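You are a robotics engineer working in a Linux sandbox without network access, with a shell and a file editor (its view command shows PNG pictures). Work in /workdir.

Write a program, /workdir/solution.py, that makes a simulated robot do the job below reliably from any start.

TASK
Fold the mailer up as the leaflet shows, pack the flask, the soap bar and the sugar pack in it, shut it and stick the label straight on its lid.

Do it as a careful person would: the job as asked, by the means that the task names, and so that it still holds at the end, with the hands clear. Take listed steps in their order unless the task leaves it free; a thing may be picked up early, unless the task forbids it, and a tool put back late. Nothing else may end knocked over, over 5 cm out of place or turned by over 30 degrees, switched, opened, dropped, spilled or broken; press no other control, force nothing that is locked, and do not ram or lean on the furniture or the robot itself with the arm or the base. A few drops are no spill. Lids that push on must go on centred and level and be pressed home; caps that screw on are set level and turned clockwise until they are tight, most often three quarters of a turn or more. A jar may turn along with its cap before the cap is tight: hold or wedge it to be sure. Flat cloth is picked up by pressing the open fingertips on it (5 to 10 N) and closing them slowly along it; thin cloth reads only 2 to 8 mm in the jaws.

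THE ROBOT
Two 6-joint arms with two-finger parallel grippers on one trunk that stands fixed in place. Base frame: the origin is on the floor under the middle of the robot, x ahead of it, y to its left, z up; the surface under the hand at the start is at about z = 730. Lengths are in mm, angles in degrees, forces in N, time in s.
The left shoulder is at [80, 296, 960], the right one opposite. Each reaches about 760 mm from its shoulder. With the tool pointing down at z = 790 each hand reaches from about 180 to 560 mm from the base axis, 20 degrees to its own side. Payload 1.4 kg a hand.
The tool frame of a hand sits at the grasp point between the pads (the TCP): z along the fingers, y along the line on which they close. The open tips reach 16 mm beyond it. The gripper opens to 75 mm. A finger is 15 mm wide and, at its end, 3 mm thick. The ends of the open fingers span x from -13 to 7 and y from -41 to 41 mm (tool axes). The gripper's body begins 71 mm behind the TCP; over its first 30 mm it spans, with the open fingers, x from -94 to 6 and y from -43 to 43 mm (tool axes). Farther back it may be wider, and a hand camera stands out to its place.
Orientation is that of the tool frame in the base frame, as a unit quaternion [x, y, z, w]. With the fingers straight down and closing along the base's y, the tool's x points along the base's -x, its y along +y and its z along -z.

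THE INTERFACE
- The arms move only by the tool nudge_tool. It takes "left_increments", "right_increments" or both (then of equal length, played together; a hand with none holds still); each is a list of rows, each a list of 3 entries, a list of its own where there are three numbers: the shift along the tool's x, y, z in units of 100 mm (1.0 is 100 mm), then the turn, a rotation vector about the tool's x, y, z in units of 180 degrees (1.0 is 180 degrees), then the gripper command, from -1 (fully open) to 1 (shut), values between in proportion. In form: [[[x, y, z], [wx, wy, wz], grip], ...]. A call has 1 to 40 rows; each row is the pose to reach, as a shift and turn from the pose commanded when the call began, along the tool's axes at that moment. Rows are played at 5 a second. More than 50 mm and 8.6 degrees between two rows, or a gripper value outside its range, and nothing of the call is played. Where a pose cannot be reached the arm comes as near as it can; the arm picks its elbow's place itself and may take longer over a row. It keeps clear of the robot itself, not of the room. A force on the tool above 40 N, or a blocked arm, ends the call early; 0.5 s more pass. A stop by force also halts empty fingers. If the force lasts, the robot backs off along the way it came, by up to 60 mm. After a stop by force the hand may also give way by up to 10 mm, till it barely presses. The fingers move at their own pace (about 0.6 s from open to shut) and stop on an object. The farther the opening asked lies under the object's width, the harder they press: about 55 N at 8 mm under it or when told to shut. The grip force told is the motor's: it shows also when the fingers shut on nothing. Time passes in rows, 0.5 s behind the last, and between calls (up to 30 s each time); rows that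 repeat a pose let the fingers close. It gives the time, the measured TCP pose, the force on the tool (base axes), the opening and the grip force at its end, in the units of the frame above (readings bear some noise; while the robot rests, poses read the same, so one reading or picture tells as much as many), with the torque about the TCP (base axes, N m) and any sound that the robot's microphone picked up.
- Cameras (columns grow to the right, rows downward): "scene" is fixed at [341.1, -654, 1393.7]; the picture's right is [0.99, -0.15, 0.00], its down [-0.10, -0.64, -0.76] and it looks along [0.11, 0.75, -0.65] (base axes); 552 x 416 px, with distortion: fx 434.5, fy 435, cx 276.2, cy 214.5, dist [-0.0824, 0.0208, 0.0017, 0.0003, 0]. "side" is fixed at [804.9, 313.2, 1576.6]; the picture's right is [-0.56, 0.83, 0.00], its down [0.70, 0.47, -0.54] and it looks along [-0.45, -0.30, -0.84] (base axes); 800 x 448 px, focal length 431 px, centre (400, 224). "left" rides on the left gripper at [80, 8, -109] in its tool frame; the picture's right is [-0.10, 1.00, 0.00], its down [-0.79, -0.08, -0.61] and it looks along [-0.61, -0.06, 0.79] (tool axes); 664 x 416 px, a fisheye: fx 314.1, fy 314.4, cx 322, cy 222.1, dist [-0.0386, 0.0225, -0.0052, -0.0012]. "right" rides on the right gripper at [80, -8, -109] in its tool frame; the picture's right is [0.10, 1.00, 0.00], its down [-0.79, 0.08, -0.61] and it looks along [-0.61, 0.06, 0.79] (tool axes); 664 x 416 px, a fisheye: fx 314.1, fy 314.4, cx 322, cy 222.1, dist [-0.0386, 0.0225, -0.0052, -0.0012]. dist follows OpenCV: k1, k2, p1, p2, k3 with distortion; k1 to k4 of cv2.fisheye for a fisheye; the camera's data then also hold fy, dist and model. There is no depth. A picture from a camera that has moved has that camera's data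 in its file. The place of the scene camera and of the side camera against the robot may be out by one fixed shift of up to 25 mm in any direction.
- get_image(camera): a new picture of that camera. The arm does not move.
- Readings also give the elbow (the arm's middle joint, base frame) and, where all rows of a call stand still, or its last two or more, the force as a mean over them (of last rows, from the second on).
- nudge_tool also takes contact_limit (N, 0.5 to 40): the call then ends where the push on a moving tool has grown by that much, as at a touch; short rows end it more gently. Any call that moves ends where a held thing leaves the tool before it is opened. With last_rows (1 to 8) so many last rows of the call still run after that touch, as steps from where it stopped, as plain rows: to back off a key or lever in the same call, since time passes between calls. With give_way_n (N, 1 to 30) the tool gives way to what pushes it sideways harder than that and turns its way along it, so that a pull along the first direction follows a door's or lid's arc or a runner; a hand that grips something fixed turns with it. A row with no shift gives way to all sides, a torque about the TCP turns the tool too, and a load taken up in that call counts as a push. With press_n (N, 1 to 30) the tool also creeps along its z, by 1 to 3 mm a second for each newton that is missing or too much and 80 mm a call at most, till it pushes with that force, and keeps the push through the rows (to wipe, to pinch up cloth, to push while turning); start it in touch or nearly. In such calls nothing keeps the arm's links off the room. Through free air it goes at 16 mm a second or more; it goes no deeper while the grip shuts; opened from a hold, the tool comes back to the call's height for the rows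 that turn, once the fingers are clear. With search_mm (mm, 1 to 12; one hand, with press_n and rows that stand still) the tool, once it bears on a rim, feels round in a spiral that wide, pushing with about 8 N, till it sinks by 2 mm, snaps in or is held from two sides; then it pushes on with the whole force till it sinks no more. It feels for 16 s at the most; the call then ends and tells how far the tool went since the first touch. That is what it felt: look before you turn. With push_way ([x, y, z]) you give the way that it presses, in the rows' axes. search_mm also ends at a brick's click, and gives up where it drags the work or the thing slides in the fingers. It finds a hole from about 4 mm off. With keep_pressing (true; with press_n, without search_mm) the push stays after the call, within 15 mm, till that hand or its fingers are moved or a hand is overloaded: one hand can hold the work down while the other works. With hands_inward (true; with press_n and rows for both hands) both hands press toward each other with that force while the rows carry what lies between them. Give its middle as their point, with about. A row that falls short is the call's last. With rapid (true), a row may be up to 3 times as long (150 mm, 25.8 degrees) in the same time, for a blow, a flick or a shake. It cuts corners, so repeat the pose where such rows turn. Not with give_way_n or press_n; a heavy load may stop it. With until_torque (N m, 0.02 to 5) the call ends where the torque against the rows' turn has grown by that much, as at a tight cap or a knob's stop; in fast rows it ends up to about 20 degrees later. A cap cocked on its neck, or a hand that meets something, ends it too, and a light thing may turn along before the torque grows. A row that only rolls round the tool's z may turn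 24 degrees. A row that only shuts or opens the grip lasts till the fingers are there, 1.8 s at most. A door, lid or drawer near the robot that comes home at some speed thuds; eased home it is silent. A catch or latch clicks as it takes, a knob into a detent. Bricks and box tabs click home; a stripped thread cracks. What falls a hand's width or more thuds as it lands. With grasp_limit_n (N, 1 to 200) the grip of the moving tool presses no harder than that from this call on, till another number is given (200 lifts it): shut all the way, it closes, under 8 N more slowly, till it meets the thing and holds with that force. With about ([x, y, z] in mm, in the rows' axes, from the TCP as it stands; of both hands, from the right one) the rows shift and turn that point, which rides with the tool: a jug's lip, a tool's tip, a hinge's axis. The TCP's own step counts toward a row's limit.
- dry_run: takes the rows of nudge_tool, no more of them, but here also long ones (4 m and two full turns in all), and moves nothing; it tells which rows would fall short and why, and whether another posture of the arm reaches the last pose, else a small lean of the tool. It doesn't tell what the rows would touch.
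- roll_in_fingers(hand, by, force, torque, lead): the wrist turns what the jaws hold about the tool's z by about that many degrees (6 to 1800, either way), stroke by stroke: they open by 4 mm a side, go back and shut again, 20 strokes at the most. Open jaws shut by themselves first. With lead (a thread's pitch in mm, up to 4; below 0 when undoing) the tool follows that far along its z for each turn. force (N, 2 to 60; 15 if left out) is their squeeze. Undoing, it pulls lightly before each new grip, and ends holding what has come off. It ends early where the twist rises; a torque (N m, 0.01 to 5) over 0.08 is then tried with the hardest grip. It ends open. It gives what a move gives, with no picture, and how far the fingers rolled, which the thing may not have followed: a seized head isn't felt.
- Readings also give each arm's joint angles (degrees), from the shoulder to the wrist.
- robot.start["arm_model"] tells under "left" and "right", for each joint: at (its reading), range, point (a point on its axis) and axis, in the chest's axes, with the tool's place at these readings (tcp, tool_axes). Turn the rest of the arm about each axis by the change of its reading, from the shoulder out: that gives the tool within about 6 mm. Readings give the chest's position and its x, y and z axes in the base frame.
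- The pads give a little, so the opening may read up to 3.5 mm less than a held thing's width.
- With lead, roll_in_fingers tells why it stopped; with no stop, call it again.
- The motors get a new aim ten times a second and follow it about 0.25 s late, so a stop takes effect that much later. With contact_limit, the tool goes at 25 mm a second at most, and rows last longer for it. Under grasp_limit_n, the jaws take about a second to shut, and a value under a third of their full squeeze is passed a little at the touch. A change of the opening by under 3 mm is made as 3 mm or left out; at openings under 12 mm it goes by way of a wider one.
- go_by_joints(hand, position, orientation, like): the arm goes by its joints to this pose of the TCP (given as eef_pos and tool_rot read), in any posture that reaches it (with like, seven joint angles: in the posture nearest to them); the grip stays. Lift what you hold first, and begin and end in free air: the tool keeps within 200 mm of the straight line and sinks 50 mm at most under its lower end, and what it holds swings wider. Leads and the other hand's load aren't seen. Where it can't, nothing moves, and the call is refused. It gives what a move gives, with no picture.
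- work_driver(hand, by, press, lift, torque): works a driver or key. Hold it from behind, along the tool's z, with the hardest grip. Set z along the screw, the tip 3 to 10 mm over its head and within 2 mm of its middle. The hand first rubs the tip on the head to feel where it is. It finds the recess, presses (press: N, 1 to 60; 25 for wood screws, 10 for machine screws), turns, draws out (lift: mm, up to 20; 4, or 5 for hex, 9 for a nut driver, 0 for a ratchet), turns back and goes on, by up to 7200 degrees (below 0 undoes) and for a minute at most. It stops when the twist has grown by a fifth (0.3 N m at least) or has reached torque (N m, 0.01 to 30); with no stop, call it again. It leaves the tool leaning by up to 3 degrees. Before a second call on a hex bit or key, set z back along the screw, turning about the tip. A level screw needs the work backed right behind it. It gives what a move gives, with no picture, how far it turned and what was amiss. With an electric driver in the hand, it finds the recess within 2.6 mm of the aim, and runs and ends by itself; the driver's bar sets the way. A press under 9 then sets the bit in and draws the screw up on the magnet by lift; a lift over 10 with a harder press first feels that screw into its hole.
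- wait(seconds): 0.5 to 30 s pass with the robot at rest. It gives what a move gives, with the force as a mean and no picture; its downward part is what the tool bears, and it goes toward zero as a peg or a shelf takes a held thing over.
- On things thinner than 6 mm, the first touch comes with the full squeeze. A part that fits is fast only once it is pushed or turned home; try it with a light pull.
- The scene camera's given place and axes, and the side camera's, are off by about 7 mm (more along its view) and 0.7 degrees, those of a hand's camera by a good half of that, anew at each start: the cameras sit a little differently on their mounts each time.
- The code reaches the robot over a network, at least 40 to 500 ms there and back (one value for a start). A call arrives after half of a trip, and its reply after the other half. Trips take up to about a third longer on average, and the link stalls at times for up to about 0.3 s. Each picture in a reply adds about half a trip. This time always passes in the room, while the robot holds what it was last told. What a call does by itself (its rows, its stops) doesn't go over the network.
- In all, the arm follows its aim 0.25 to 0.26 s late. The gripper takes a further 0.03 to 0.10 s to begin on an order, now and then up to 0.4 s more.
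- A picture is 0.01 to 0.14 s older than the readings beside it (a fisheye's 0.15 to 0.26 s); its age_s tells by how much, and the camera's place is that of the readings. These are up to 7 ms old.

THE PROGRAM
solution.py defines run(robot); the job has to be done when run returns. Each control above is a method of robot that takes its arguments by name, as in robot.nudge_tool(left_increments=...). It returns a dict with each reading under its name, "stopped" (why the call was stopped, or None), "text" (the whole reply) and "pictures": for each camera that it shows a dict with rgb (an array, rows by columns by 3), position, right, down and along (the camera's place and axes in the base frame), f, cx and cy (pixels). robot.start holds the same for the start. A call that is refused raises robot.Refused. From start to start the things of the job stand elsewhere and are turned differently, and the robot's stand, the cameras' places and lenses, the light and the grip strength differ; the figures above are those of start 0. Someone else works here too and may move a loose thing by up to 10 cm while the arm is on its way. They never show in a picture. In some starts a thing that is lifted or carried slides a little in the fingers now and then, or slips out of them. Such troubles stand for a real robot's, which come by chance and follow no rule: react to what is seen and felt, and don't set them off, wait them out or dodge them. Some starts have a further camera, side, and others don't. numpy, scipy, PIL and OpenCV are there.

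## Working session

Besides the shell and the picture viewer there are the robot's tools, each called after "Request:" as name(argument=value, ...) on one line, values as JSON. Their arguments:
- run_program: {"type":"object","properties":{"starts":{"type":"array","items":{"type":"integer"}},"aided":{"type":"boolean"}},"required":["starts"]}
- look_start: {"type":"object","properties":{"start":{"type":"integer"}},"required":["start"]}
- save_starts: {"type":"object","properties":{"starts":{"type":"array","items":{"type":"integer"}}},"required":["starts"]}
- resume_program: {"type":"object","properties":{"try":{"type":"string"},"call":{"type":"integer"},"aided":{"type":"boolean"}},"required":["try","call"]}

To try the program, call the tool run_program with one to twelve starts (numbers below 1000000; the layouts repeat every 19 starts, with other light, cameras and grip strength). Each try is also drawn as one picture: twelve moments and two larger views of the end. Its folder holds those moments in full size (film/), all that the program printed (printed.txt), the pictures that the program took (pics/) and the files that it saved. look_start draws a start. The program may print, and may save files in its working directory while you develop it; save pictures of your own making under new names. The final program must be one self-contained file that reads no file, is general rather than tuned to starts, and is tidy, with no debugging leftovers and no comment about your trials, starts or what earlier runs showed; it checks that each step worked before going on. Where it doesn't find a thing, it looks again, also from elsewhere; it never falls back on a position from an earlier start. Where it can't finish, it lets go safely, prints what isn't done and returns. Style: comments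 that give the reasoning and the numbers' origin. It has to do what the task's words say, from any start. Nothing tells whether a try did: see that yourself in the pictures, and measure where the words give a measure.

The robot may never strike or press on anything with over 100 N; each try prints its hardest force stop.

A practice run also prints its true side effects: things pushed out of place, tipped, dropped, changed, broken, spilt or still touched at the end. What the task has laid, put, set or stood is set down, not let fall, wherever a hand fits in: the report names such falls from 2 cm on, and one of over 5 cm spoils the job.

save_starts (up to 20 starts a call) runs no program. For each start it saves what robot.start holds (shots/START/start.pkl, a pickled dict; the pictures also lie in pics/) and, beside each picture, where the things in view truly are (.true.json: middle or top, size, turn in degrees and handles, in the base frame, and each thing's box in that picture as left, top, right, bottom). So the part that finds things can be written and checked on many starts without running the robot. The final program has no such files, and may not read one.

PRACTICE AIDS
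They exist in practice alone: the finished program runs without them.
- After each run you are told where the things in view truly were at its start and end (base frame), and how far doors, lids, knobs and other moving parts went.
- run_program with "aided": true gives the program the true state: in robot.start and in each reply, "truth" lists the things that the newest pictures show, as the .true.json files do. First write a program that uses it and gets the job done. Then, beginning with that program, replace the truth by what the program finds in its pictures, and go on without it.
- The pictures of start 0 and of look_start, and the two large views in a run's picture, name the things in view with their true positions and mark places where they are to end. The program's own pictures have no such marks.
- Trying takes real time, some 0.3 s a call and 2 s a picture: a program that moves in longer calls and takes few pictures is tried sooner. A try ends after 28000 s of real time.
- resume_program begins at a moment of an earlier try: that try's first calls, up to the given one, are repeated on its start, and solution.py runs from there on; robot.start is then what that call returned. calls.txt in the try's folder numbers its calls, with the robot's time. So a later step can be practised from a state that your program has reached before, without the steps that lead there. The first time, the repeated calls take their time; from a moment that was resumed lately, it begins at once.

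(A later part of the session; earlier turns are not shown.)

```bash
cd /workdir && export OMP_NUM_THREADS=1; python3 tools/lg.py 88:3 676 755 | cut -c1-150; python3 tools/calls.py 88:3 688 748 | cut -c1-100 | tr '\n' ';'; echo; python3 tools/lg.py 88:55 730 820 | cut -c1-150; python3 tools/calls.py 88:55 745 815 | cut -c1-100 | tr '\n' ';'; sed -n '/^PANELS/,/^CREASES/p' src/model.py | head -5; grep -n "wing\|tuck" src/model.py
```

```text
[706] ODD ['stopped in row 6 (left hand): the held thing left the tool; the comman']
[709] look ls 0 off[71 -20 -2] li~77 tu~99 WRONG li50/1 M311,-40,731 -97 tf=66
[712] look slr 0  li~77 tu~99  
[712] Trouble with shutting the lid: the mailer cannot be made out
[721] look ls 472 off[-3 1 -1] li~50 tu~70 lw~97 rw~93  M387,90,731 -76 l=11
[726] look rs 142  li~11 tu~67 lw~93 rw~93  
[726] site 386 88 -76 c0.1
[727] lid 20 1
[752] look ls 396  li~91 tu~88  M378,88,731 -76 bw=91 l=91 tf=88
[752] label 180 50 -30 0.1
[752] DONE 18 close 7s
[755] find labe 0.83 [1 -0 1]
[755] label 180 50 -30 0.1
688 l -2,4,137 w40 M366,-55,-98 ro=90 rbe=90 rt=81 ri=98 lbe=90 lt=82 li=98 lo=90 rfe=90 ba=91 rw=96;689 l -1,-4,130 w40 lid=17 tu=139;690 l -0,-13,118 w40 lid=26;691 l 3,-17,101 w40 lid=35;692 l 4,-24,97 w60 M360,-55,-98 tu=84;693 l 3,3,121 w60 lid=4;694 l 6,12,115 w61 M362,-55,-98 t17 lid=26;696  M363,-55,-98 t20 lid=30;698 l 5,15,105 w61 M366,-56,-98 t29 lid=41;699 l 7,18,107 w61 M367,-56,-98 t31;700 l 3,15,102 w61 lid=44;701 l 6,18,107 w61 M368,-57,-98 t33;703 l 6,21,101 w61 M361,-59,-99 t41 ba=89 lid=54;705 l 7,22,103 w61 M357,-58,-100 t40;706 l 3,13,161 w60 M311,-40,-97 lid=1 tu=68;717 l -310,-24,227 w60 M387,90,-76 lid=11;732 l -8,11,186 w54 tu=73;733 l -10,4,184 w54 tu=77;734 l -9,-19,167 w54 lid=21 tu=81;735 l -10,-10,152 w54 tu=100;736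 l -10,2,145 w54 lid=16 tu=115;737 l -10,15,137 w54 tu=130;738 l -9,9,138 w41 tu=132;740 l -9,-12,131 w40 M383,89,-76 lid=26 tu=128;741 l -9,-25,120 w40 M381,88,-76 ba=91 lid=37;742 l -9,-36,104 w40 lid=50;743 l -9,-45,83 w40 lid=66 tu=124;744 l -7,-51,81 w60 M379,88,-76 tu=105;746 l -5,-56,69 w60 lid=91 tu=88;
[731] lid 20 0.7
[733] look l 98 off[2 -2 -0]  M378,54,731 -89
[764] look ls 0 off[74 -7 -1] li~77 tu~99 WRONG li50/0 M306,59,731 -88 tf=73
[767] look slr 0  li~77 tu~99  
[767] Trouble with shutting the lid: the mailer cannot be made out
[768] ODD ['stopped in row 1 (left hand): the held thing left the tool; the comman']
[775] look ls 449 off[2 -3 0] li~50 tu~70 lw~96 rw~92  M352,127,731 -77 l=8 tf=70
[782] look rs 419  li~9 tu~72 lw~93 rw~93  
[782] site 354 63 -76 c0.0
[782] front wall right 65 26 0.5
[784] look r 103 off[-2 -2 2]  
[794] lid 20 1
[819] look ls 436  li~91 tu~88  M341,68,731 -76 l=91 tf=88
[819] label 0 50 0 0.0
[819] DONE 18 close 13s
745 l 4,-4,128 w39 M360,55,-89 fr=89 ro=90 ba=91 rfe=90 rbe=90 rt=81 lo=90 ri=98 lfe=90 lbe=90 li=98;746 l 4,-15,115 w39 lid=32;747 l 6,-20,96 w39 lid=44 tu=143;748 l 7,-21,93 w60 M351,53,-89 lid=36 tu=98;749 l 7,3,107 w60 M349,53,-88 lid=5 tu=108;752  lid=7;762 l 6,13,162 w60 M306,59,-88 lid=0 tu=74;768 l 4,14,166 w60 M307,62,-87 tu=70;769 l -264,-5,227 w60 M352,127,-77 lid=8;788 r 61,-77,38 w2 M349,127,-77;789 r 62,-76,39 w2 M350,71,-76;799 l 2,14,188 w54 tu=74;801 l -2,-15,169 w54 lid=17 tu=84;802 l -3,-9,154 w54 tu=100;803 l -3,2,146 w54 lid=14 tu=115;804 l -3,15,139 w54 lid=11 tu=129;805 l -2,12,139 w40 tu=133;807 l -1,-8,135 w40 M344,69,-76 lid=23 tu=128;808 l -1,-23,123 w40 lid=35;809 l -2,-35,107 w40 lid=48;810 l -1,-43,87 w40 lid=64 tu=125;811 l 0,-51,82 w60 M342,69,-76 tu=107;813 l 1,-56,71 w60 lid=91 tu=88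;PANELS = make_panels()
CREASES = list(PANELS)[1:]
35:        'tuck': Panel('lid', 237.3, (0, 1), across([(88.3, 237.3), (88.3, 274.8), (85.6, 284.7), (78.4, 292), (68.4, 294.6)])),
38:    wing = [(93.2, 125), (99.2, 125.5), (111.1, 130.4), (129, 147.3), (146.6, 173.1), (146.6, 211.5), (93.2, 230.6)]
43:                ('wing', 'lid', 92.1, wing),
```

```bash
cd /workdir && ls && wc -l src/*.py && grep -n "def \|^class \|^[A-Z_]* = " src/fold.py
```

```text
exp
old
pics
runs
shots
solution.py
src
start0
tools
v
   122 src/arm.py
   102 src/base.py
   335 src/bot.py
    67 src/cam.py
    70 src/dev.py
   123 src/find.py
   571 src/fold.py
   329 src/job.py
   119 src/model.py
   387 src/pack.py
   118 src/shape.py
   250 src/track.py
  2593 total
5:SIDES = {'left': -1, 'right': 1}        # the sign of the mailer's X
7:ROLLED = (89.6, 80.4, 98.9, 89.5, 89.5)
8:SPRUNG = (52, 48, 66, 99, 92)
11:def side_angles(side, angles):
15:def sprung(peak):
20:class Folder(Bot):
23:    def at(self, p, R, point=TIP):
27:    def dwell(self):
31:    def against(self, name, angles, spot, R):
40:    def prise_pose(self, name, along, way, pitch, behind, tilt, opening, height=2):
47:    def prise_plan(self, name, peak, tilt, tighter=0):
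77:    def prise_options(self, name):
84:    def rate_prise(self, name, peak, card, hand, along, way, pitch, tilt):
95:    def prise(self, name, peak, tighter=0, outwards=0):
103:        def place(*state):
121:    def fold_flat(self, name, least, peak):
138:    def pinch_pose(self, name, spot, heading, flip, angles=None):
145:    def pinch(self, hand, place, opening=40, force=55, back=65, aside=0, push=None):
156:    def check_hold(self, hand):
159:    def let_go(self, hand, opening=35, back=65, up=0):
166:    def hold_front(self, holders, places, move=np.eye(4), card_then=None):
169:        def place(hand, X, pitch):
173:        def rating(*option):
183:    def set_front(self):
186:        def swing(angle):
199:    def hold_ear(self, move):
203:        def place(hand, side, slant, flip):
207:        def rating(*option):
221:    def fold_front_ear(self, side):
225:        def path(bearing, pitch, lean):
229:        def rating(*option):
242:    def swing_side(self, side, opening, start, *stops):
248:        def place(pitch, X, *angles):
251:        def first():
254:        def rating(pitch):
271:    def raise_side(self, side):
276:    def break_top(self, side):
283:    def raise_back(self, holder, site):
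290:            def place(slant, ear, angle):
293:            def rating(slant, ear):
308:    def side_pose(self, side, Y, Z, pitch):
312:    def hold_back_ear(self, side):
314:        def rating(pitch):
322:    def hold_side(self, side):
324:        def rating(*option):
332:    def draw_down(self, side, Y):
349:    def roll_path(self, side, pitch, Y):
358:    def roll(self, side):
359:        def rating(*option):
374:    def press_tabs(self, side, forces, clicks):
385:    def regrip(self, side, T, force):
390:    def seat(self, side, T, clicks):
397:    def press_home(self, side, X, clicks):
399:        def place(lean, bearing, Z=66):
402:        def rating(*option):
412:    def close_side(self, side, clicks):
415:        def stays():
445:    def lid_pose(self, spot, heading, flip, ahead=0):
449:    def hold_lid(self, hand):
453:        def place(height, slope, flip):
456:        def rating(*option):
468:    def fold_flap(self, hand, name, grips, way, peak=None):
473:        def place(along, heading, flip, beyond, ahead, opening=width):
478:        def rating(*grip):
496:    def turn_tuck(self, hand):
500:        def place(pitch, angle):
503:        def rating(pitch):
514:    def fold_tuck(self, hand):
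519:    def fold_wing(self, side):
531:    def shut(self, hand):
536:        def place(pitch, lid, tuck, lean, opening):
542:        def first(pitch):
545:        def rating(pitch):
548:        def held_up(tip):
```

```bash
cd /workdir && cat src/job.py
```

```text
# ---------------------------------------------------------------- the job

def descend(cost, starts):
    """Go downhill on a grid from the best of the starts; returns the cost and the point that is reached.
    cost(point, limit) need not count beyond the limit."""
    best, least, tried = None, np.inf, set()

    def improves(point):
        nonlocal best, least
        value = least if point in tried else cost(point, least)
        tried.add(point)
        if value >= least:
            return False
        best, least = point, value
        return True

    for start in starts:
        improves(start)
    ways = sorted(np.array(list(np.ndindex(3, 3, 3))) - 1, key=np.linalg.norm)
    for size in (4, 2, 1):
        # Steps along one axis come first; slanting ones only where much is still amiss.
        while any(improves(tuple(best + size * way)) for way in ways if np.abs(way).sum() == 1 or least > 0.7):
            pass
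    return least, best


class Job(Packer):
    """The stages of the job. Each first brings the mailer to a site, then does what is still to do, and checks it."""

    def lacks(self, crease, least):
        return self.tracker.angles[crease] < least

    def require(self, crease, least):
        self.check(not self.lacks(crease, least), f'the {crease} panel stands at {self.tracker.angles[crease]:.0f} degrees, not {least} or more')

    def find_things(self):
        self.survey(list(LOOKS))
        self.aside = max(self.aside, *[abs(self.things[name].T[1, 3]) + 70 for name in ITEMS])
        self.find_leaflet()
        self.locate('label')

    def raise_panel(self, site, name, least, peak):
        if self.lacks(name, least):
            self.shift(site)
            self.fold_flat(name, least, peak)

    def raise_first_ear(self):
        """Till an ear stands there is no hold to move the blank by, so the one comes first that lies better."""
        def ease(name):
            return self.best(self.prise_options(name), lambda *option: self.rate_prise(name, 178, card, *option))[1]

        self.clear_way([self.tracker.M])
        card = self.card()
        self.fold_flat(max([side + ' back ear' for side in HANDS], key=ease), 90, 178)

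    def straighten_front(self, site):
        self.shift(site)
        self.set_front()
        self.require('front', 76)

    def crease_end(self, site, side):
        self.shift(site)
        holder = self.hold_front([other(side)], [72])
        for _ in range(2):
            if self.lacks(side + ' front ear', 85):
                self.fold_front_ear(side)
        self.require(side + ' front ear', 80)
        if self.lacks(side + ' outer', 15):
            self.raise_side(side)
        self.require(side + ' outer', 15)
        for _ in range(2):
            if self.lacks(side + ' top', 30):
                self.break_top(side)
        self.require(side + ' top', 30)
        self.let_go(holder)

    def fold_body(self, site):
        """Raise the back wall, which does not stand by itself, and roll the left side over the ears."""
        if self.lacks('left outer', 75):
            self.clear_way([site])
            # While the lid lies flat, the leaflet may keep the blank short of its site.
            self.shift(max((pose([-back, 0, 0]) @ site for back in range(0, 100, 5)), key=lambda M: min(self.clearance(M), 8)))
            self.park('left')
            self.raise_back('left', site)
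            self.require('back', 78)
        if self.clicks < 2:
            self.hold_back_ear('right')
            self.close_side('left', 2)
            self.let_go('right', 30, 40, 50)
            self.look('right', moved=4, changed={'right outer': 18, 'right inner': 25}, spread=5)

    def fold_right_side(self, site):
        if self.clicks < 4:
            self.shift(site)
            self.hold_side('left')
            self.close_side('right', 4)
            self.let_go('left', 30)
        for hand in HANDS:
            self.park(hand)
        self.look('scene', moved=3, changed={'lid': 0}, spread=2)

    def load(self, site, name):
        if name in self.things:
            self.shift(site)
            self.pack(name)

    def fold_flaps(self, site):
        self.shift(site)
        if self.lacks('tuck', 55) or self.lacks('right wing', 88):
            self.hold_lid('left')
            if self.lacks('tuck', 35):
                self.turn_tuck('right')
            if self.lacks('tuck', 55):
                self.fold_tuck('right')
            if self.lacks('right wing', 88):
                self.fold_wing('right')
            self.let_go('left', 35, 85)
        self.require('tuck', 55)
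        self.require('right wing', 88)

    def fold_left_wing(self, site):
        if self.lacks('left wing', 88):
            self.shift(site)
            self.hold_front(['right'], [45, 60])
            self.go('right', self.here('right'), push=-6 * UP)
            self.fold_wing('left')
            self.let_go('right')
        self.require('left wing', 88)

    def close(self, site):
        if self.lacks('lid', 85):
            self.shift(site)
            self.park('right')
            self.shut('left')
        self.require('lid', 85)
        self.tracker.fix(self.tracker.loose)
        self.choose_label_grip()        # the shut box cannot be shifted, so its site has to suit the label too

    def put_label_on(self):
        if not self.held:
            self.take_label()
        _, hand, grip = self.held
        self.lay_label(hand, grip)
        self.find_label(hand)

    def stick_label(self):
        hand = nearer(self.tracker.M)
        self.press_label(self.find_label(hand))
        askew = wrap(2 * yaw(inv(self.find_label(hand)) @ self.tracker.M)) / 2      # its two ends look much alike
        self.check(abs(askew) < 10, f'the label lies {askew:.0f} degrees askew')

    # ------------------------------------------------------------ choosing the site

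    def best_site(self, stage, *args):
        """The mailer's pose at which a stage has room, found by rehearsing it. Moving it or an item costs a little too."""
        def site(step):
            return pose(M[:3, 3] + [10 * step[0], 10 * step[1], 0], rot('z', yaw(M) + 3 * step[2]))

        def cost(step, limit):
            area = self.work_area([site(step)])
            items = sum(np.clip(1 - self.things[name].distance(area).min() / 35, 0, 0.3) for name in ITEMS if name in self.things)
            rehearsal = Rehearsal(self, limit)
            rehearsal.want = 0.4 * items + 0.1 * any(step) + 0.012 * np.linalg.norm(step) + (site(step)[1, 3] / 250) ** 4
            with contextlib.suppress(Outdone):
                getattr(rehearsal, stage)(site(step), *args)
            return rehearsal.want

        def seeds(turn):
            return [tuple(np.rint([(x - M[0, 3]) / 10, (y - M[1, 3]) / 10, wrap(turn - yaw(M)) / 3]).astype(int))
                    for x in (360, 330, 300) for y in (0, M[1, 3], 90, -90)]

        # The arms work best square to the mailer, with its middle about 360 mm ahead. On a crowded table the search begins anew.
        M, found = self.tracker.M, []
        for starts in (seeds(-90) + [(0, 0, 0)], seeds(-90), seeds(-62), seeds(-118)):
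            found.append(descend(cost, starts))
            if min(found)[0] < 2:
                break
        return site(min(found)[1])

    # ------------------------------------------------------------ from stage to stage

    def withdraw(self):
        """Set down a carried item, let go of the card and take both hands away."""
        for hand, arm in self.arms.items():
            if arm.adrift:
                self.anchor(hand)
            if len(arm.load):
                self.put_back()
            if self.spare(self.posture(hand), card=self.card()) < 0:
                with contextlib.suppress(Failure):
                    self.let_go(hand, min(arm.width + 28, 75), 80)
        for hand in HANDS:
            self.park(hand)

    def review(self):
        """After a mishap, look at the mailer from both sides. Till a side is locked, the back wall sinks when it is let go."""
        sunk = {'back': 38, **side_angles('left', SPRUNG)} if self.clicks < 2 and not self.lacks('back', 45) else None
        for hand, otherwise in zip(HANDS, (sunk, None)):
            self.peer(hand, self.tracker.M[:3, 3], 300, (30, 45))
            self.look(hand, 'scene', moved=15, changed=self.tracker.loose, spread=5, otherwise=otherwise)

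    def perform(self, stage, *args):
        if stage in AT_A_SITE:
            args = self.best_site(stage, *args), *args
        getattr(self, stage)(*args)

    def attempt(self, what, stage, *args):
        """Do a stage; after a failure get clear, look again and take it up anew. Tells whether it is done."""
        for again in range(4):
            self.margin = Job.margin + 10 * again
            try:
                if again:
                    self.withdraw()
                    if self.things:
                        self.review()
                self.perform(stage, *args)
                return True
            except (Failure, self.robot.Refused) as trouble:
                print(f'Trouble with {what}: {trouble}')
        return False


class Outdone(Exception):
    """A better site is known than the one that is being rehearsed."""


class Rehearsal(Job):
    """Goes through a stage on the model alone, and adds up how short of room its steps are."""

    def __init__(self, job, limit):
        self.arms, self.tracker, self.clicks = copy.deepcopy((job.arms, job.tracker, job.clicks))
        self.things = {name: thing for name, thing in job.things.items() if name not in ITEMS}
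        self.hands = {name: nearer(thing.T) for name, thing in job.things.items()}
        self.want, self.limit = 0, limit

    def note(self, score):
        self.want += max(0.55 - score, 0) ** 2 + 6 * max(-0.1 - score, 0)
        if self.want > self.limit:
            raise Outdone

    def choose(self, options, rating, what, least=None):
        option, score = self.best(options, rating)
        self.note(score)
        return option

    def go(self, hand, *path, opening=None, push=None, point=TIP, **_):
        arm = self.arms[hand]
        arm.goal = arm.q = arm.solve(path[-1], 1)
        arm.told = arm.goal if push is None else arm.goal + arm.give(arm.goal, push, point)
        if opening is not None:
            arm.opening = arm.width = np.ravel(opening)[-1]
        self.note(0.45 + min(self.spare(self.posture(hand), touching=True) / 15, arm.leeway(arm.goal) / 10))

    def travel(self, hand, T, opening=None):
        self.go(hand, T, opening=opening)

    def creep(self, hand, T, back):
        self.go(hand, T)

    def look(self, *names, changed=None, **_):
        self.tracker.loosen(0, changed or {})

    def check(self, condition, trouble):
        pass

    def dwell(self):
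        pass

    def clear_way(self, sites):
        pass

    def sweep(self, site):
        return [site]

    def shift(self, site):
        self.note(self.clearance(site) / 6 - 0.8)
        super().shift(site)
        self.tracker.put(site)

    def press_tabs(self, side, forces, clicks):
        self.go(side, self.here(side), push=-0.85 * max(forces) * UP)

    def draw_down(self, side, Y):
        pass

    def press_home(self, side, X, clicks):
        super().press_home(side, X, clicks)
        self.clicks = clicks

    def fold_flat(self, name, least, peak):
        for rest in (0, least - 12):
            self.look(changed={name: rest})
            self.prise(name, peak)

    def load(self, site, name):
        self.shift(site)
        self.choose(self.GRIPS, lambda *grip: self.rate_berth(self.hands[name], name, *grip), name)


STAGES = (('finding the mailer', 'find_mailer'),
          ('finding the goods and the label', 'find_things'),
          ('creasing a back ear', 'raise_first_ear'),
          *[(f'creasing the {side} back ear', 'raise_panel', side + ' back ear', 90, 178) for side in HANDS],
          *[(f'creasing the {side} inner wall', 'raise_panel', side + ' inner', 60, 118) for side in HANDS],
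          ('raising the front wall', 'raise_panel', 'front', 70, 150),
          ('setting the front wall upright', 'straighten_front'),
          *[(f'creasing the {side} end', 'crease_end', side) for side in HANDS],
          ('raising the back wall and rolling the left side', 'fold_body'),
          ('rolling the right side', 'fold_right_side'),
          *[(f'packing the {name}', 'load', name) for name in ITEMS],
          ('folding the tuck flap and the right wing', 'fold_flaps'),
          ('folding the left wing', 'fold_left_wing'),
          ('shutting the lid', 'close'),
          ('laying the label on the lid', 'put_label_on'),
          ('pressing the label down', 'stick_label'))
AT_A_SITE = ('raise_panel', 'straighten_front', 'crease_end', 'fold_body', 'fold_right_side', 'load', 'fold_flaps', 'fold_left_wing', 'close')


def run(robot):
    job, stages = Job(robot), list(STAGES)
    while stages and job.attempt(*stages[0]):
        del stages[0]
    try:
        job.withdraw()
    except (Failure, robot.Refused) as trouble:
        print(f'The hands may not be clear: {trouble}')
    print('Not done: ' + '; '.join(what for what, *_ in stages) if stages else 'Done.')
```

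```bash
cd /workdir && sed -n 136,282p src/fold.py && sed -n 443,571p src/fold.py
```

```text
    # ------------------------------------------------------------ pinching a panel that stands

    def pinch_pose(self, name, spot, heading, flip, angles=None):
        """The pads on this spot of a panel, with the fingers pointing along this heading in the flat blank.
        Flip (1 or -1) picks the side of the camera."""
        P = panel_poses(self.tracker.M, {**self.tracker.angles, **(angles or {})})[name]
        y, z = np.array([0, 0, flip]), np.array([cos(heading), sin(heading), 0])
        return P @ pose([*spot, CARD / 2], np.array([np.cross(y, z), y, z]).T) @ pose([0, 0, -8])

    def pinch(self, hand, place, opening=40, force=55, back=65, aside=0, push=None):
        """Close the jaws on card at the pose that place() gives once the hand has had a look.
        For card that leans, they come in this far aside, along the mailer's X."""
        self.approach(hand, lambda: place() @ pose([0, 0, -back]), opening)
        T = place()
        self.creep(hand, pose(aside * self.tracker.M[:3, 0]) @ T, -50 * T[:3, 2])
        if push is not None:
            self.go(hand, T, push=push / 3)
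        self.go(hand, T, opening=[0], grasp_limit_n=force, speed=10, hold=4, push=push)
        self.check_hold(hand)

    def check_hold(self, hand):
        self.check(self.arms[hand].width > 1, f'the {hand} hand has no hold on the card')

    def let_go(self, hand, opening=35, back=65, up=0):
        T = self.here(hand)
        if self.arms[hand].push.any():
            self.go(hand, T)
        self.go(hand, T, opening=[opening], speed=10)
        self.go(hand, pose(up * UP) @ T @ pose([0, 0, -back]))

    def hold_front(self, holders, places, move=np.eye(4), card_then=None):
        """Hold the front wall, and by it the mailer, with one of these hands, so far towards its own end.
        The hold has to fit after the given move as well. Returns the hand."""
        def place(hand, X, pitch):
            s = SIDES[hand]
            return self.pinch_pose('front', (s * X, -104), 90 + s * pitch, -s, {'front': max(self.tracker.angles['front'], 83)})

        def rating(*option):
            T = place(*option)
            return self.rate(option[0], [(T, 40), (T @ pose([0, 0, -65]), 40), (move @ T, 20)], cards=[card, card, card_then])

        card = self.card()
        option = self.choose([(hand, X, pitch) for pitch in (34, 26, 18) for hand in holders for X in places], rating, 'the front wall')
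        self.park(other(option[0]))
        self.pinch(option[0], lambda: place(*option))
        return option[0]

    def set_front(self):
        """Turn the front wall in a pinch till its ears meet the side panels. It then stays at 82 degrees or more;
        at less, its ears would later hold the top strips up."""
        def swing(angle):
            A, B = [panel_poses(self.tracker.M, {'front': front})['front'] for front in (max(self.tracker.angles['front'], 83), angle)]
            return B @ inv(A)

        hand = self.hold_front(HANDS, (-25, 5, -55, 35), swing(145), self.card({'front': 145}))
        path = [swing(angle) @ self.here(hand) for angle in (85, 100, 115, 130, 145)]
        self.go(hand, *path, speed=8, push=-4 * UP)
        self.dwell()
        self.check_hold(hand)
        self.go(hand, *path[-2::-1], speed=8)
        self.let_go(hand)
        self.look(hand, moved=8, changed={'front': 84}, spread=2)

    def hold_ear(self, move):
        """Hold the blank by a back ear that stands, in a way that fits after the move as well. Returns the hand."""
        card = self.card()

        def place(hand, side, slant, flip):
            s = SIDES[side]
            return self.pinch_pose(side + ' back ear', (s * 136, 86), 90 + s * (90 + slant), flip * s)

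        def rating(*option):
            T = place(*option)
            return self.rate(option[0], [(A @ T @ pose([0, 0, -back]), 40) for A in (np.eye(4), move) for back in (0, 65)],
                             cards=[card, card, None, None])

        options = [(hand, side, slant, flip) for flip in (1, -1) for slant in (0, -25, 25) for side in HANDS
                   for hand in (side, other(side)) if self.tracker.angles[side + ' back ear'] > 70]
        if not options:
            raise Failure('the flat blank offers no hold')
        option = self.choose(options, rating, 'a back ear')
        self.park(other(option[0]))
        self.pinch(option[0], lambda: place(*option))
        return option[0]

    def fold_front_ear(self, side):
        """The shut fingers sweep the ear round. The wall is held, or it would tip inwards and jam the ear on the floor."""
        name, s = side + ' front ear', SIDES[side]

        def path(bearing, pitch, lean):
            R = rot('x', -lean) @ upright(-90 + s * bearing, pitch)
            return [self.against(name, {name: angle}, (s * 136, -98), R) for angle in (-25, 0, 25, 50, 75, 100, 125, 155, 185)]

        def rating(*option):
            poses = path(*option)
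            return self.rate(side, [(T, 0) for T in poses[::2] + [pose(45 * UP) @ poses[0]]], self.posture(other(side)))

        option = self.choose([(bearing, pitch, lean) for lean in (0, 10) for pitch in (30, 15) for bearing in (90, 60, 120, 30)],
                             rating, f'the {name}')
        self.approach(side, lambda: pose(45 * UP) @ path(*option)[0], 0)
        poses = path(*option)
        self.go(side, poses[0], hold=0)
        self.go(side, *poses[1:], speed=8, hold=15)
        self.go(side, *poses[-2:1:-1], pose(50 * UP) @ poses[2], speed=12)
        self.look(side, moved=3, changed={name: sprung(173)}, spread=3)

    def swing_side(self, side, opening, start, *stops):
        """Pinch a side's inner wall and lead the side through these stops: the pads' distance from the flat blank's middle,
        and the angles of outer wall, top strip and inner wall. Start gives the first one from the angles at rest.
        Tells whether the hand has got to all of them; the card can stand up like a strut and hold it off."""
        s = SIDES[side]

        def place(pitch, X, *angles):
            return self.pinch_pose(side + ' inner', (s * X, 0), 90 + s * (90 - pitch), s, side_angles(side, angles))

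        def first():
            return start(*[self.tracker.angles[name] for name in side_angles(side, range(3))])

        def rating(pitch):
            T = place(pitch, *first())
            keys = [(T @ pose([0, 0, -80]), opening), (T, opening)] + [(place(pitch, *stop), 3) for stop in stops]
            return self.rate(side, keys, self.posture(other(side)))

        pitch, = self.choose([(10,), (18,), (25,), (0,), (34,)], rating, f'the {side} side')
        self.pinch(side, lambda: place(pitch, *first()), opening, 200, 80)
        last, missed = first(), 0
        for stop in stops:
            self.go(side, *[place(pitch, *row) for row in np.linspace(last, stop, 6)[1:]], speed=8, hold=8,
                    push=-8 * UP if stop[1] < 10 else None)
            last, missed = stop, max(missed, gap(self.arms[side].true_pose(), place(pitch, *stop))[0])
            if stop[2] > 90:
                self.dwell()
        self.let_go(side, min(opening, 44), 80)
        return missed < 25

    def raise_side(self, side):
        """Swing a side up once, so that a finger can get under it."""
        self.swing_side(side, 36, lambda *rest: (210, *rest), (210, 95, 0, 5), (210, 45, 0, 10))
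        self.look(side, moved=4, changed=side_angles(side, (37, 0, 38)), spread=3, otherwise=side_angles(side, (0, 0, 65)))

    def break_top(self, side):
        """Break the crease of the narrow top strip, which else stays straight while the soft one beside it takes the bend,
        and the tabs miss their slots. The pads cover the inner wall, the strip and 6 mm more; the table backs the outer wall."""
        broken = self.swing_side(side, 56, lambda outer, top, inner: (168, outer, top + 0.55 * inner, 0),
                                 (170, 3, 66, 0), (170, 4, 114, 0), (171, 62, 50, 0), (171, 35, 60, 0))
        self.look(side, moved=4, changed=side_angles(side, (25, 64, 19) if broken else (53, 7, 16)), spread=3)

    # ------------------------------------------------------------ the lid

    def lid_pose(self, spot, heading, flip, ahead=0):
        """As pinch_pose on the lid, but with the tips at the spot and the jaws' middle this far ahead of the card."""
        return self.pinch_pose('lid', spot, heading, flip) @ pose([0, flip * ahead, -8])

    def hold_lid(self, hand):
        """Pinch across a flat wing's crease, below the reach of the tuck flap."""
        s = SIDES[hand]

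        def place(height, slope, flip):
            return self.lid_pose((s * 74, height), 90 + s * (90 + slope), flip)

        def rating(*option):
            return self.rate(hand, [(place(*option) @ pose([0, 0, -85]), 40), (place(*option), 40)], cards=[self.card()] * 2)

        option = self.choose([(160, 25, s), (168, 25, -s), (160, 15, s), (168, 40, -s)], rating, 'the lid')
        self.park(other(hand))
        self.pinch(hand, lambda: place(*option), back=85)

    # The front fingertip's way over a flap: how far beyond the crease and ahead of the lid it is (mm),
    # and its push in these two directions (N). The creases take about 0.3 and 0.1 N m.
    TUCK = ((70, 30, 0, 0), (38, 30, 0, 0), (25, 36, 0, 0), (10, 39, -2, 0), (0, 40, -4.5, 0), (-5, 40, -5.5, 0))
    WING = ((72, -18, 0, 0), (40, -18, 0, 0), (35, 20, -1.3, 2.2), (20, 35, -2.2, 1.3), (0, 40, -2.5, 0), (-20, 35, -2.2, -1.3), (-38, 35, 0, 0))

    def fold_flap(self, hand, name, grips, way, peak=None):
        """One finger pushes a flap over and the jaws slide astride the fold; closing, they bring it to the peak angle.
        A grip is the place along the crease, and the fingers' heading and flip."""
        panel, width, depth = PANELS[name], 44, 38

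        def place(along, heading, flip, beyond, ahead, opening=width):
            slope = abs(np.tan(np.radians(heading))) if 'wing' in name else 0      # a wing is too narrow to be crossed aslant
            spot = panel.at + beyond * panel.out + (along + slope * beyond) * np.abs(panel.axis)
            return self.lid_pose(spot[:2], heading, flip, ahead - opening / 2)

        def rating(*grip):
            return self.rate(hand, [(place(*grip, *way[k][:2]), width) for k in (0, 1, -1)], self.posture(other(hand)),
                             [self.card()] * 2 + [self.card({name: 140})])

        grip = self.choose(grips, rating, f'the {name}')
        self.approach(hand, lambda: place(*grip, *way[0][:2]), width)
        lid = panel_poses(self.tracker.M, self.tracker.angles)['lid'][:3, :3]
        for beyond, ahead, outwards, forwards in way[1:]:
            self.go(hand, place(*grip, beyond, ahead), speed=6, push=lid @ (outwards * panel.out + forwards * UP))
        if peak:
            shut = CARD + depth * np.tan(np.radians(180 - peak))
            self.go(hand, place(*grip, -depth, shut - CARD / 2, shut), opening=[shut], speed=5, grasp_limit_n=200, hold=4)
        self.dwell()
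        if peak:
            self.go(hand, place(*grip, -30, 65, 75), place(*grip, 25, 65, 75), opening=[75, 75], speed=8)
        else:
            self.go(hand, place(*grip, 20, 38), place(*grip, 60, 34), speed=8)

    def turn_tuck(self, hand):
        """A push from behind would move the soft arms sooner than this long crease, so the flap is first turned in a pinch."""
        s = SIDES[hand]

        def place(pitch, angle):
            return self.pinch_pose('tuck', (s * 50, 275), -90 - s * pitch, s, {'tuck': angle})

        def rating(pitch):
            return self.rate(hand, [(place(pitch, 0) @ pose([0, 0, -65]), 40), (place(pitch, 80), 3)], self.posture(other(hand)))

        pitch, = self.choose([(55,), (45,), (35,)], rating, 'the tuck flap')
        self.pinch(hand, lambda: place(pitch, self.tracker.angles['tuck']))
        self.go(hand, *[place(pitch, angle) for angle in np.linspace(self.tracker.angles['tuck'], 80, 5)[1:]], speed=8)
        self.dwell()
        self.go(hand, place(pitch, 62), place(pitch, 46), speed=8)
        self.let_go(hand)
        self.look(hand, moved=4, changed={'tuck': 46})

    def fold_tuck(self, hand):
        s = SIDES[hand]
        self.fold_flap(hand, 'tuck', [(s * 50, -90 - s * pitch, s) for pitch in (40, 50, 60)], self.TUCK)
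        self.look(hand, moved=4, changed={'tuck': 64, 'lid': 0}, spread=4)

    def fold_wing(self, side):
        s = SIDES[side]
        self.fold_flap(side, side + ' wing', [(Y, 90 + s * (90 + slope), flip * s) for Y, slope, flip in
                                              ((170, 10, 1), (175, 20, 1), (180, 18, -1))], self.WING, 160)
        self.look(side, moved=4, changed={side + ' wing': 96, 'lid': 0}, spread=2, otherwise={side + ' wing': 12})

    # The angles of lid and tuck flap, the hand's lean towards the front, its opening, and its push to the back and upwards (N).
    NIP = ((12, 64, 0, 54, -0.7, -1), (23, 72, 0, 54, -0.3, -1.8), (24, 86, -4, 54, 1.2, -3.4), (21, 98, -8, 54, 2, -4.6),
           (18, 110, -12, 54, 2.7, -6), (18, 112, -12, 40, 2.7, -6))
    SHUT = ((20, 112, -12, 40, 0.8, -3.5), (32, 112, -2, 40, 1, -3), (45, 112, 11, 40, 1.1, -2.6), (58, 112, 24, 40, 1.2, -2.4),
            (68, 112, 32, 40, 1.2, -2.2))

    def shut(self, hand):
        """Only the tuck flap's spring keeps the lid shut, so it is folded no further than it must be to pass the front wall.
        One fingertip pushes it down, the jaws nip the fold, and so they lead it into the box."""
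        s = SIDES[hand]

        def place(pitch, lid, tuck, lean, opening):
            R = rot('x', lean) @ upright(-90 + s * 90, pitch)
            tip = [5, -np.sign(R[1, 1]) * opening / 2, 16]
            flap = panel_poses(np.eye(4), {'back': 90, 'lid': lid, 'tuck': tuck})['tuck']
            return self.at(apply(flap, [0, PANELS['tuck'].at[1] + 36, 0]), R, tip), opening, tip

        def first(pitch):
            return place(pitch, self.tracker.angles['lid'], self.tracker.angles['tuck'], 0, 54)[0]

        def rating(pitch):
            return self.rate(hand, [(pose(30 * UP) @ first(pitch), 54)] + [place(pitch, *step[:4])[:2] for step in self.SHUT[::2]])

        def held_up(tip):
            return apply(inv(self.tracker.M) @ self.arms[hand].true_pose(), tip)[2] > 72

        pitch, = self.choose([(20,), (30,), (40,), (50,)], rating, 'the lid')
        self.approach(hand, lambda: pose(30 * UP) @ first(pitch), 54)
        self.creep(hand, first(pitch), 30 * UP)
        for *state, back, up in self.NIP + self.SHUT:
            T, opening, tip = place(pitch, *state)
            self.go(hand, T, opening=[opening], speed=6, push=self.tracker.M[:3, :3] @ [0, back, up], point=tip, grasp_limit_n=200)
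        for angle, lean, opening, force in ((70, 30, 60, 2.5), (73, -10, 60, 3), (90, -10, 60, 5), (90, -10, 60, 10)):
            R = rot('x', lean) @ upright(-90 + s * 90, pitch)
            tip = [5, np.sign(R[1, 1]) * opening / 2, 16]
            lid = panel_poses(np.eye(4), {'back': 90, 'lid': angle})['lid']
            self.go(hand, self.at(apply(lid, [0, PANELS['tuck'].at[1] - 34, 0]), R, tip), opening=[opening], speed=6, push=-force * UP, point=tip)
        self.dwell()
        # A wing that has landed on an item holds the lid 15 mm up. That is hard to see from above, but the finger feels it.
        for aside in (3, -3, 3, -3):
            if held_up(tip):
                self.go(hand, self.here(hand), push=-3 * UP, point=tip)
                self.go(hand, self.here(hand), push=self.tracker.M[:3, :3] @ [aside, 0, -14], point=tip, hold=8)
        angles = {'lid': 77, 'tuck': 99} if held_up(tip) else {'lid': 91, 'tuck': 88}
        self.go(hand, self.here(hand))
        self.go(hand, pose(90 * UP) @ self.here(hand))
        self.look(hand, 'scene', moved=8, changed=angles, spread=1, otherwise={'lid': 50, 'tuck': 70})
```

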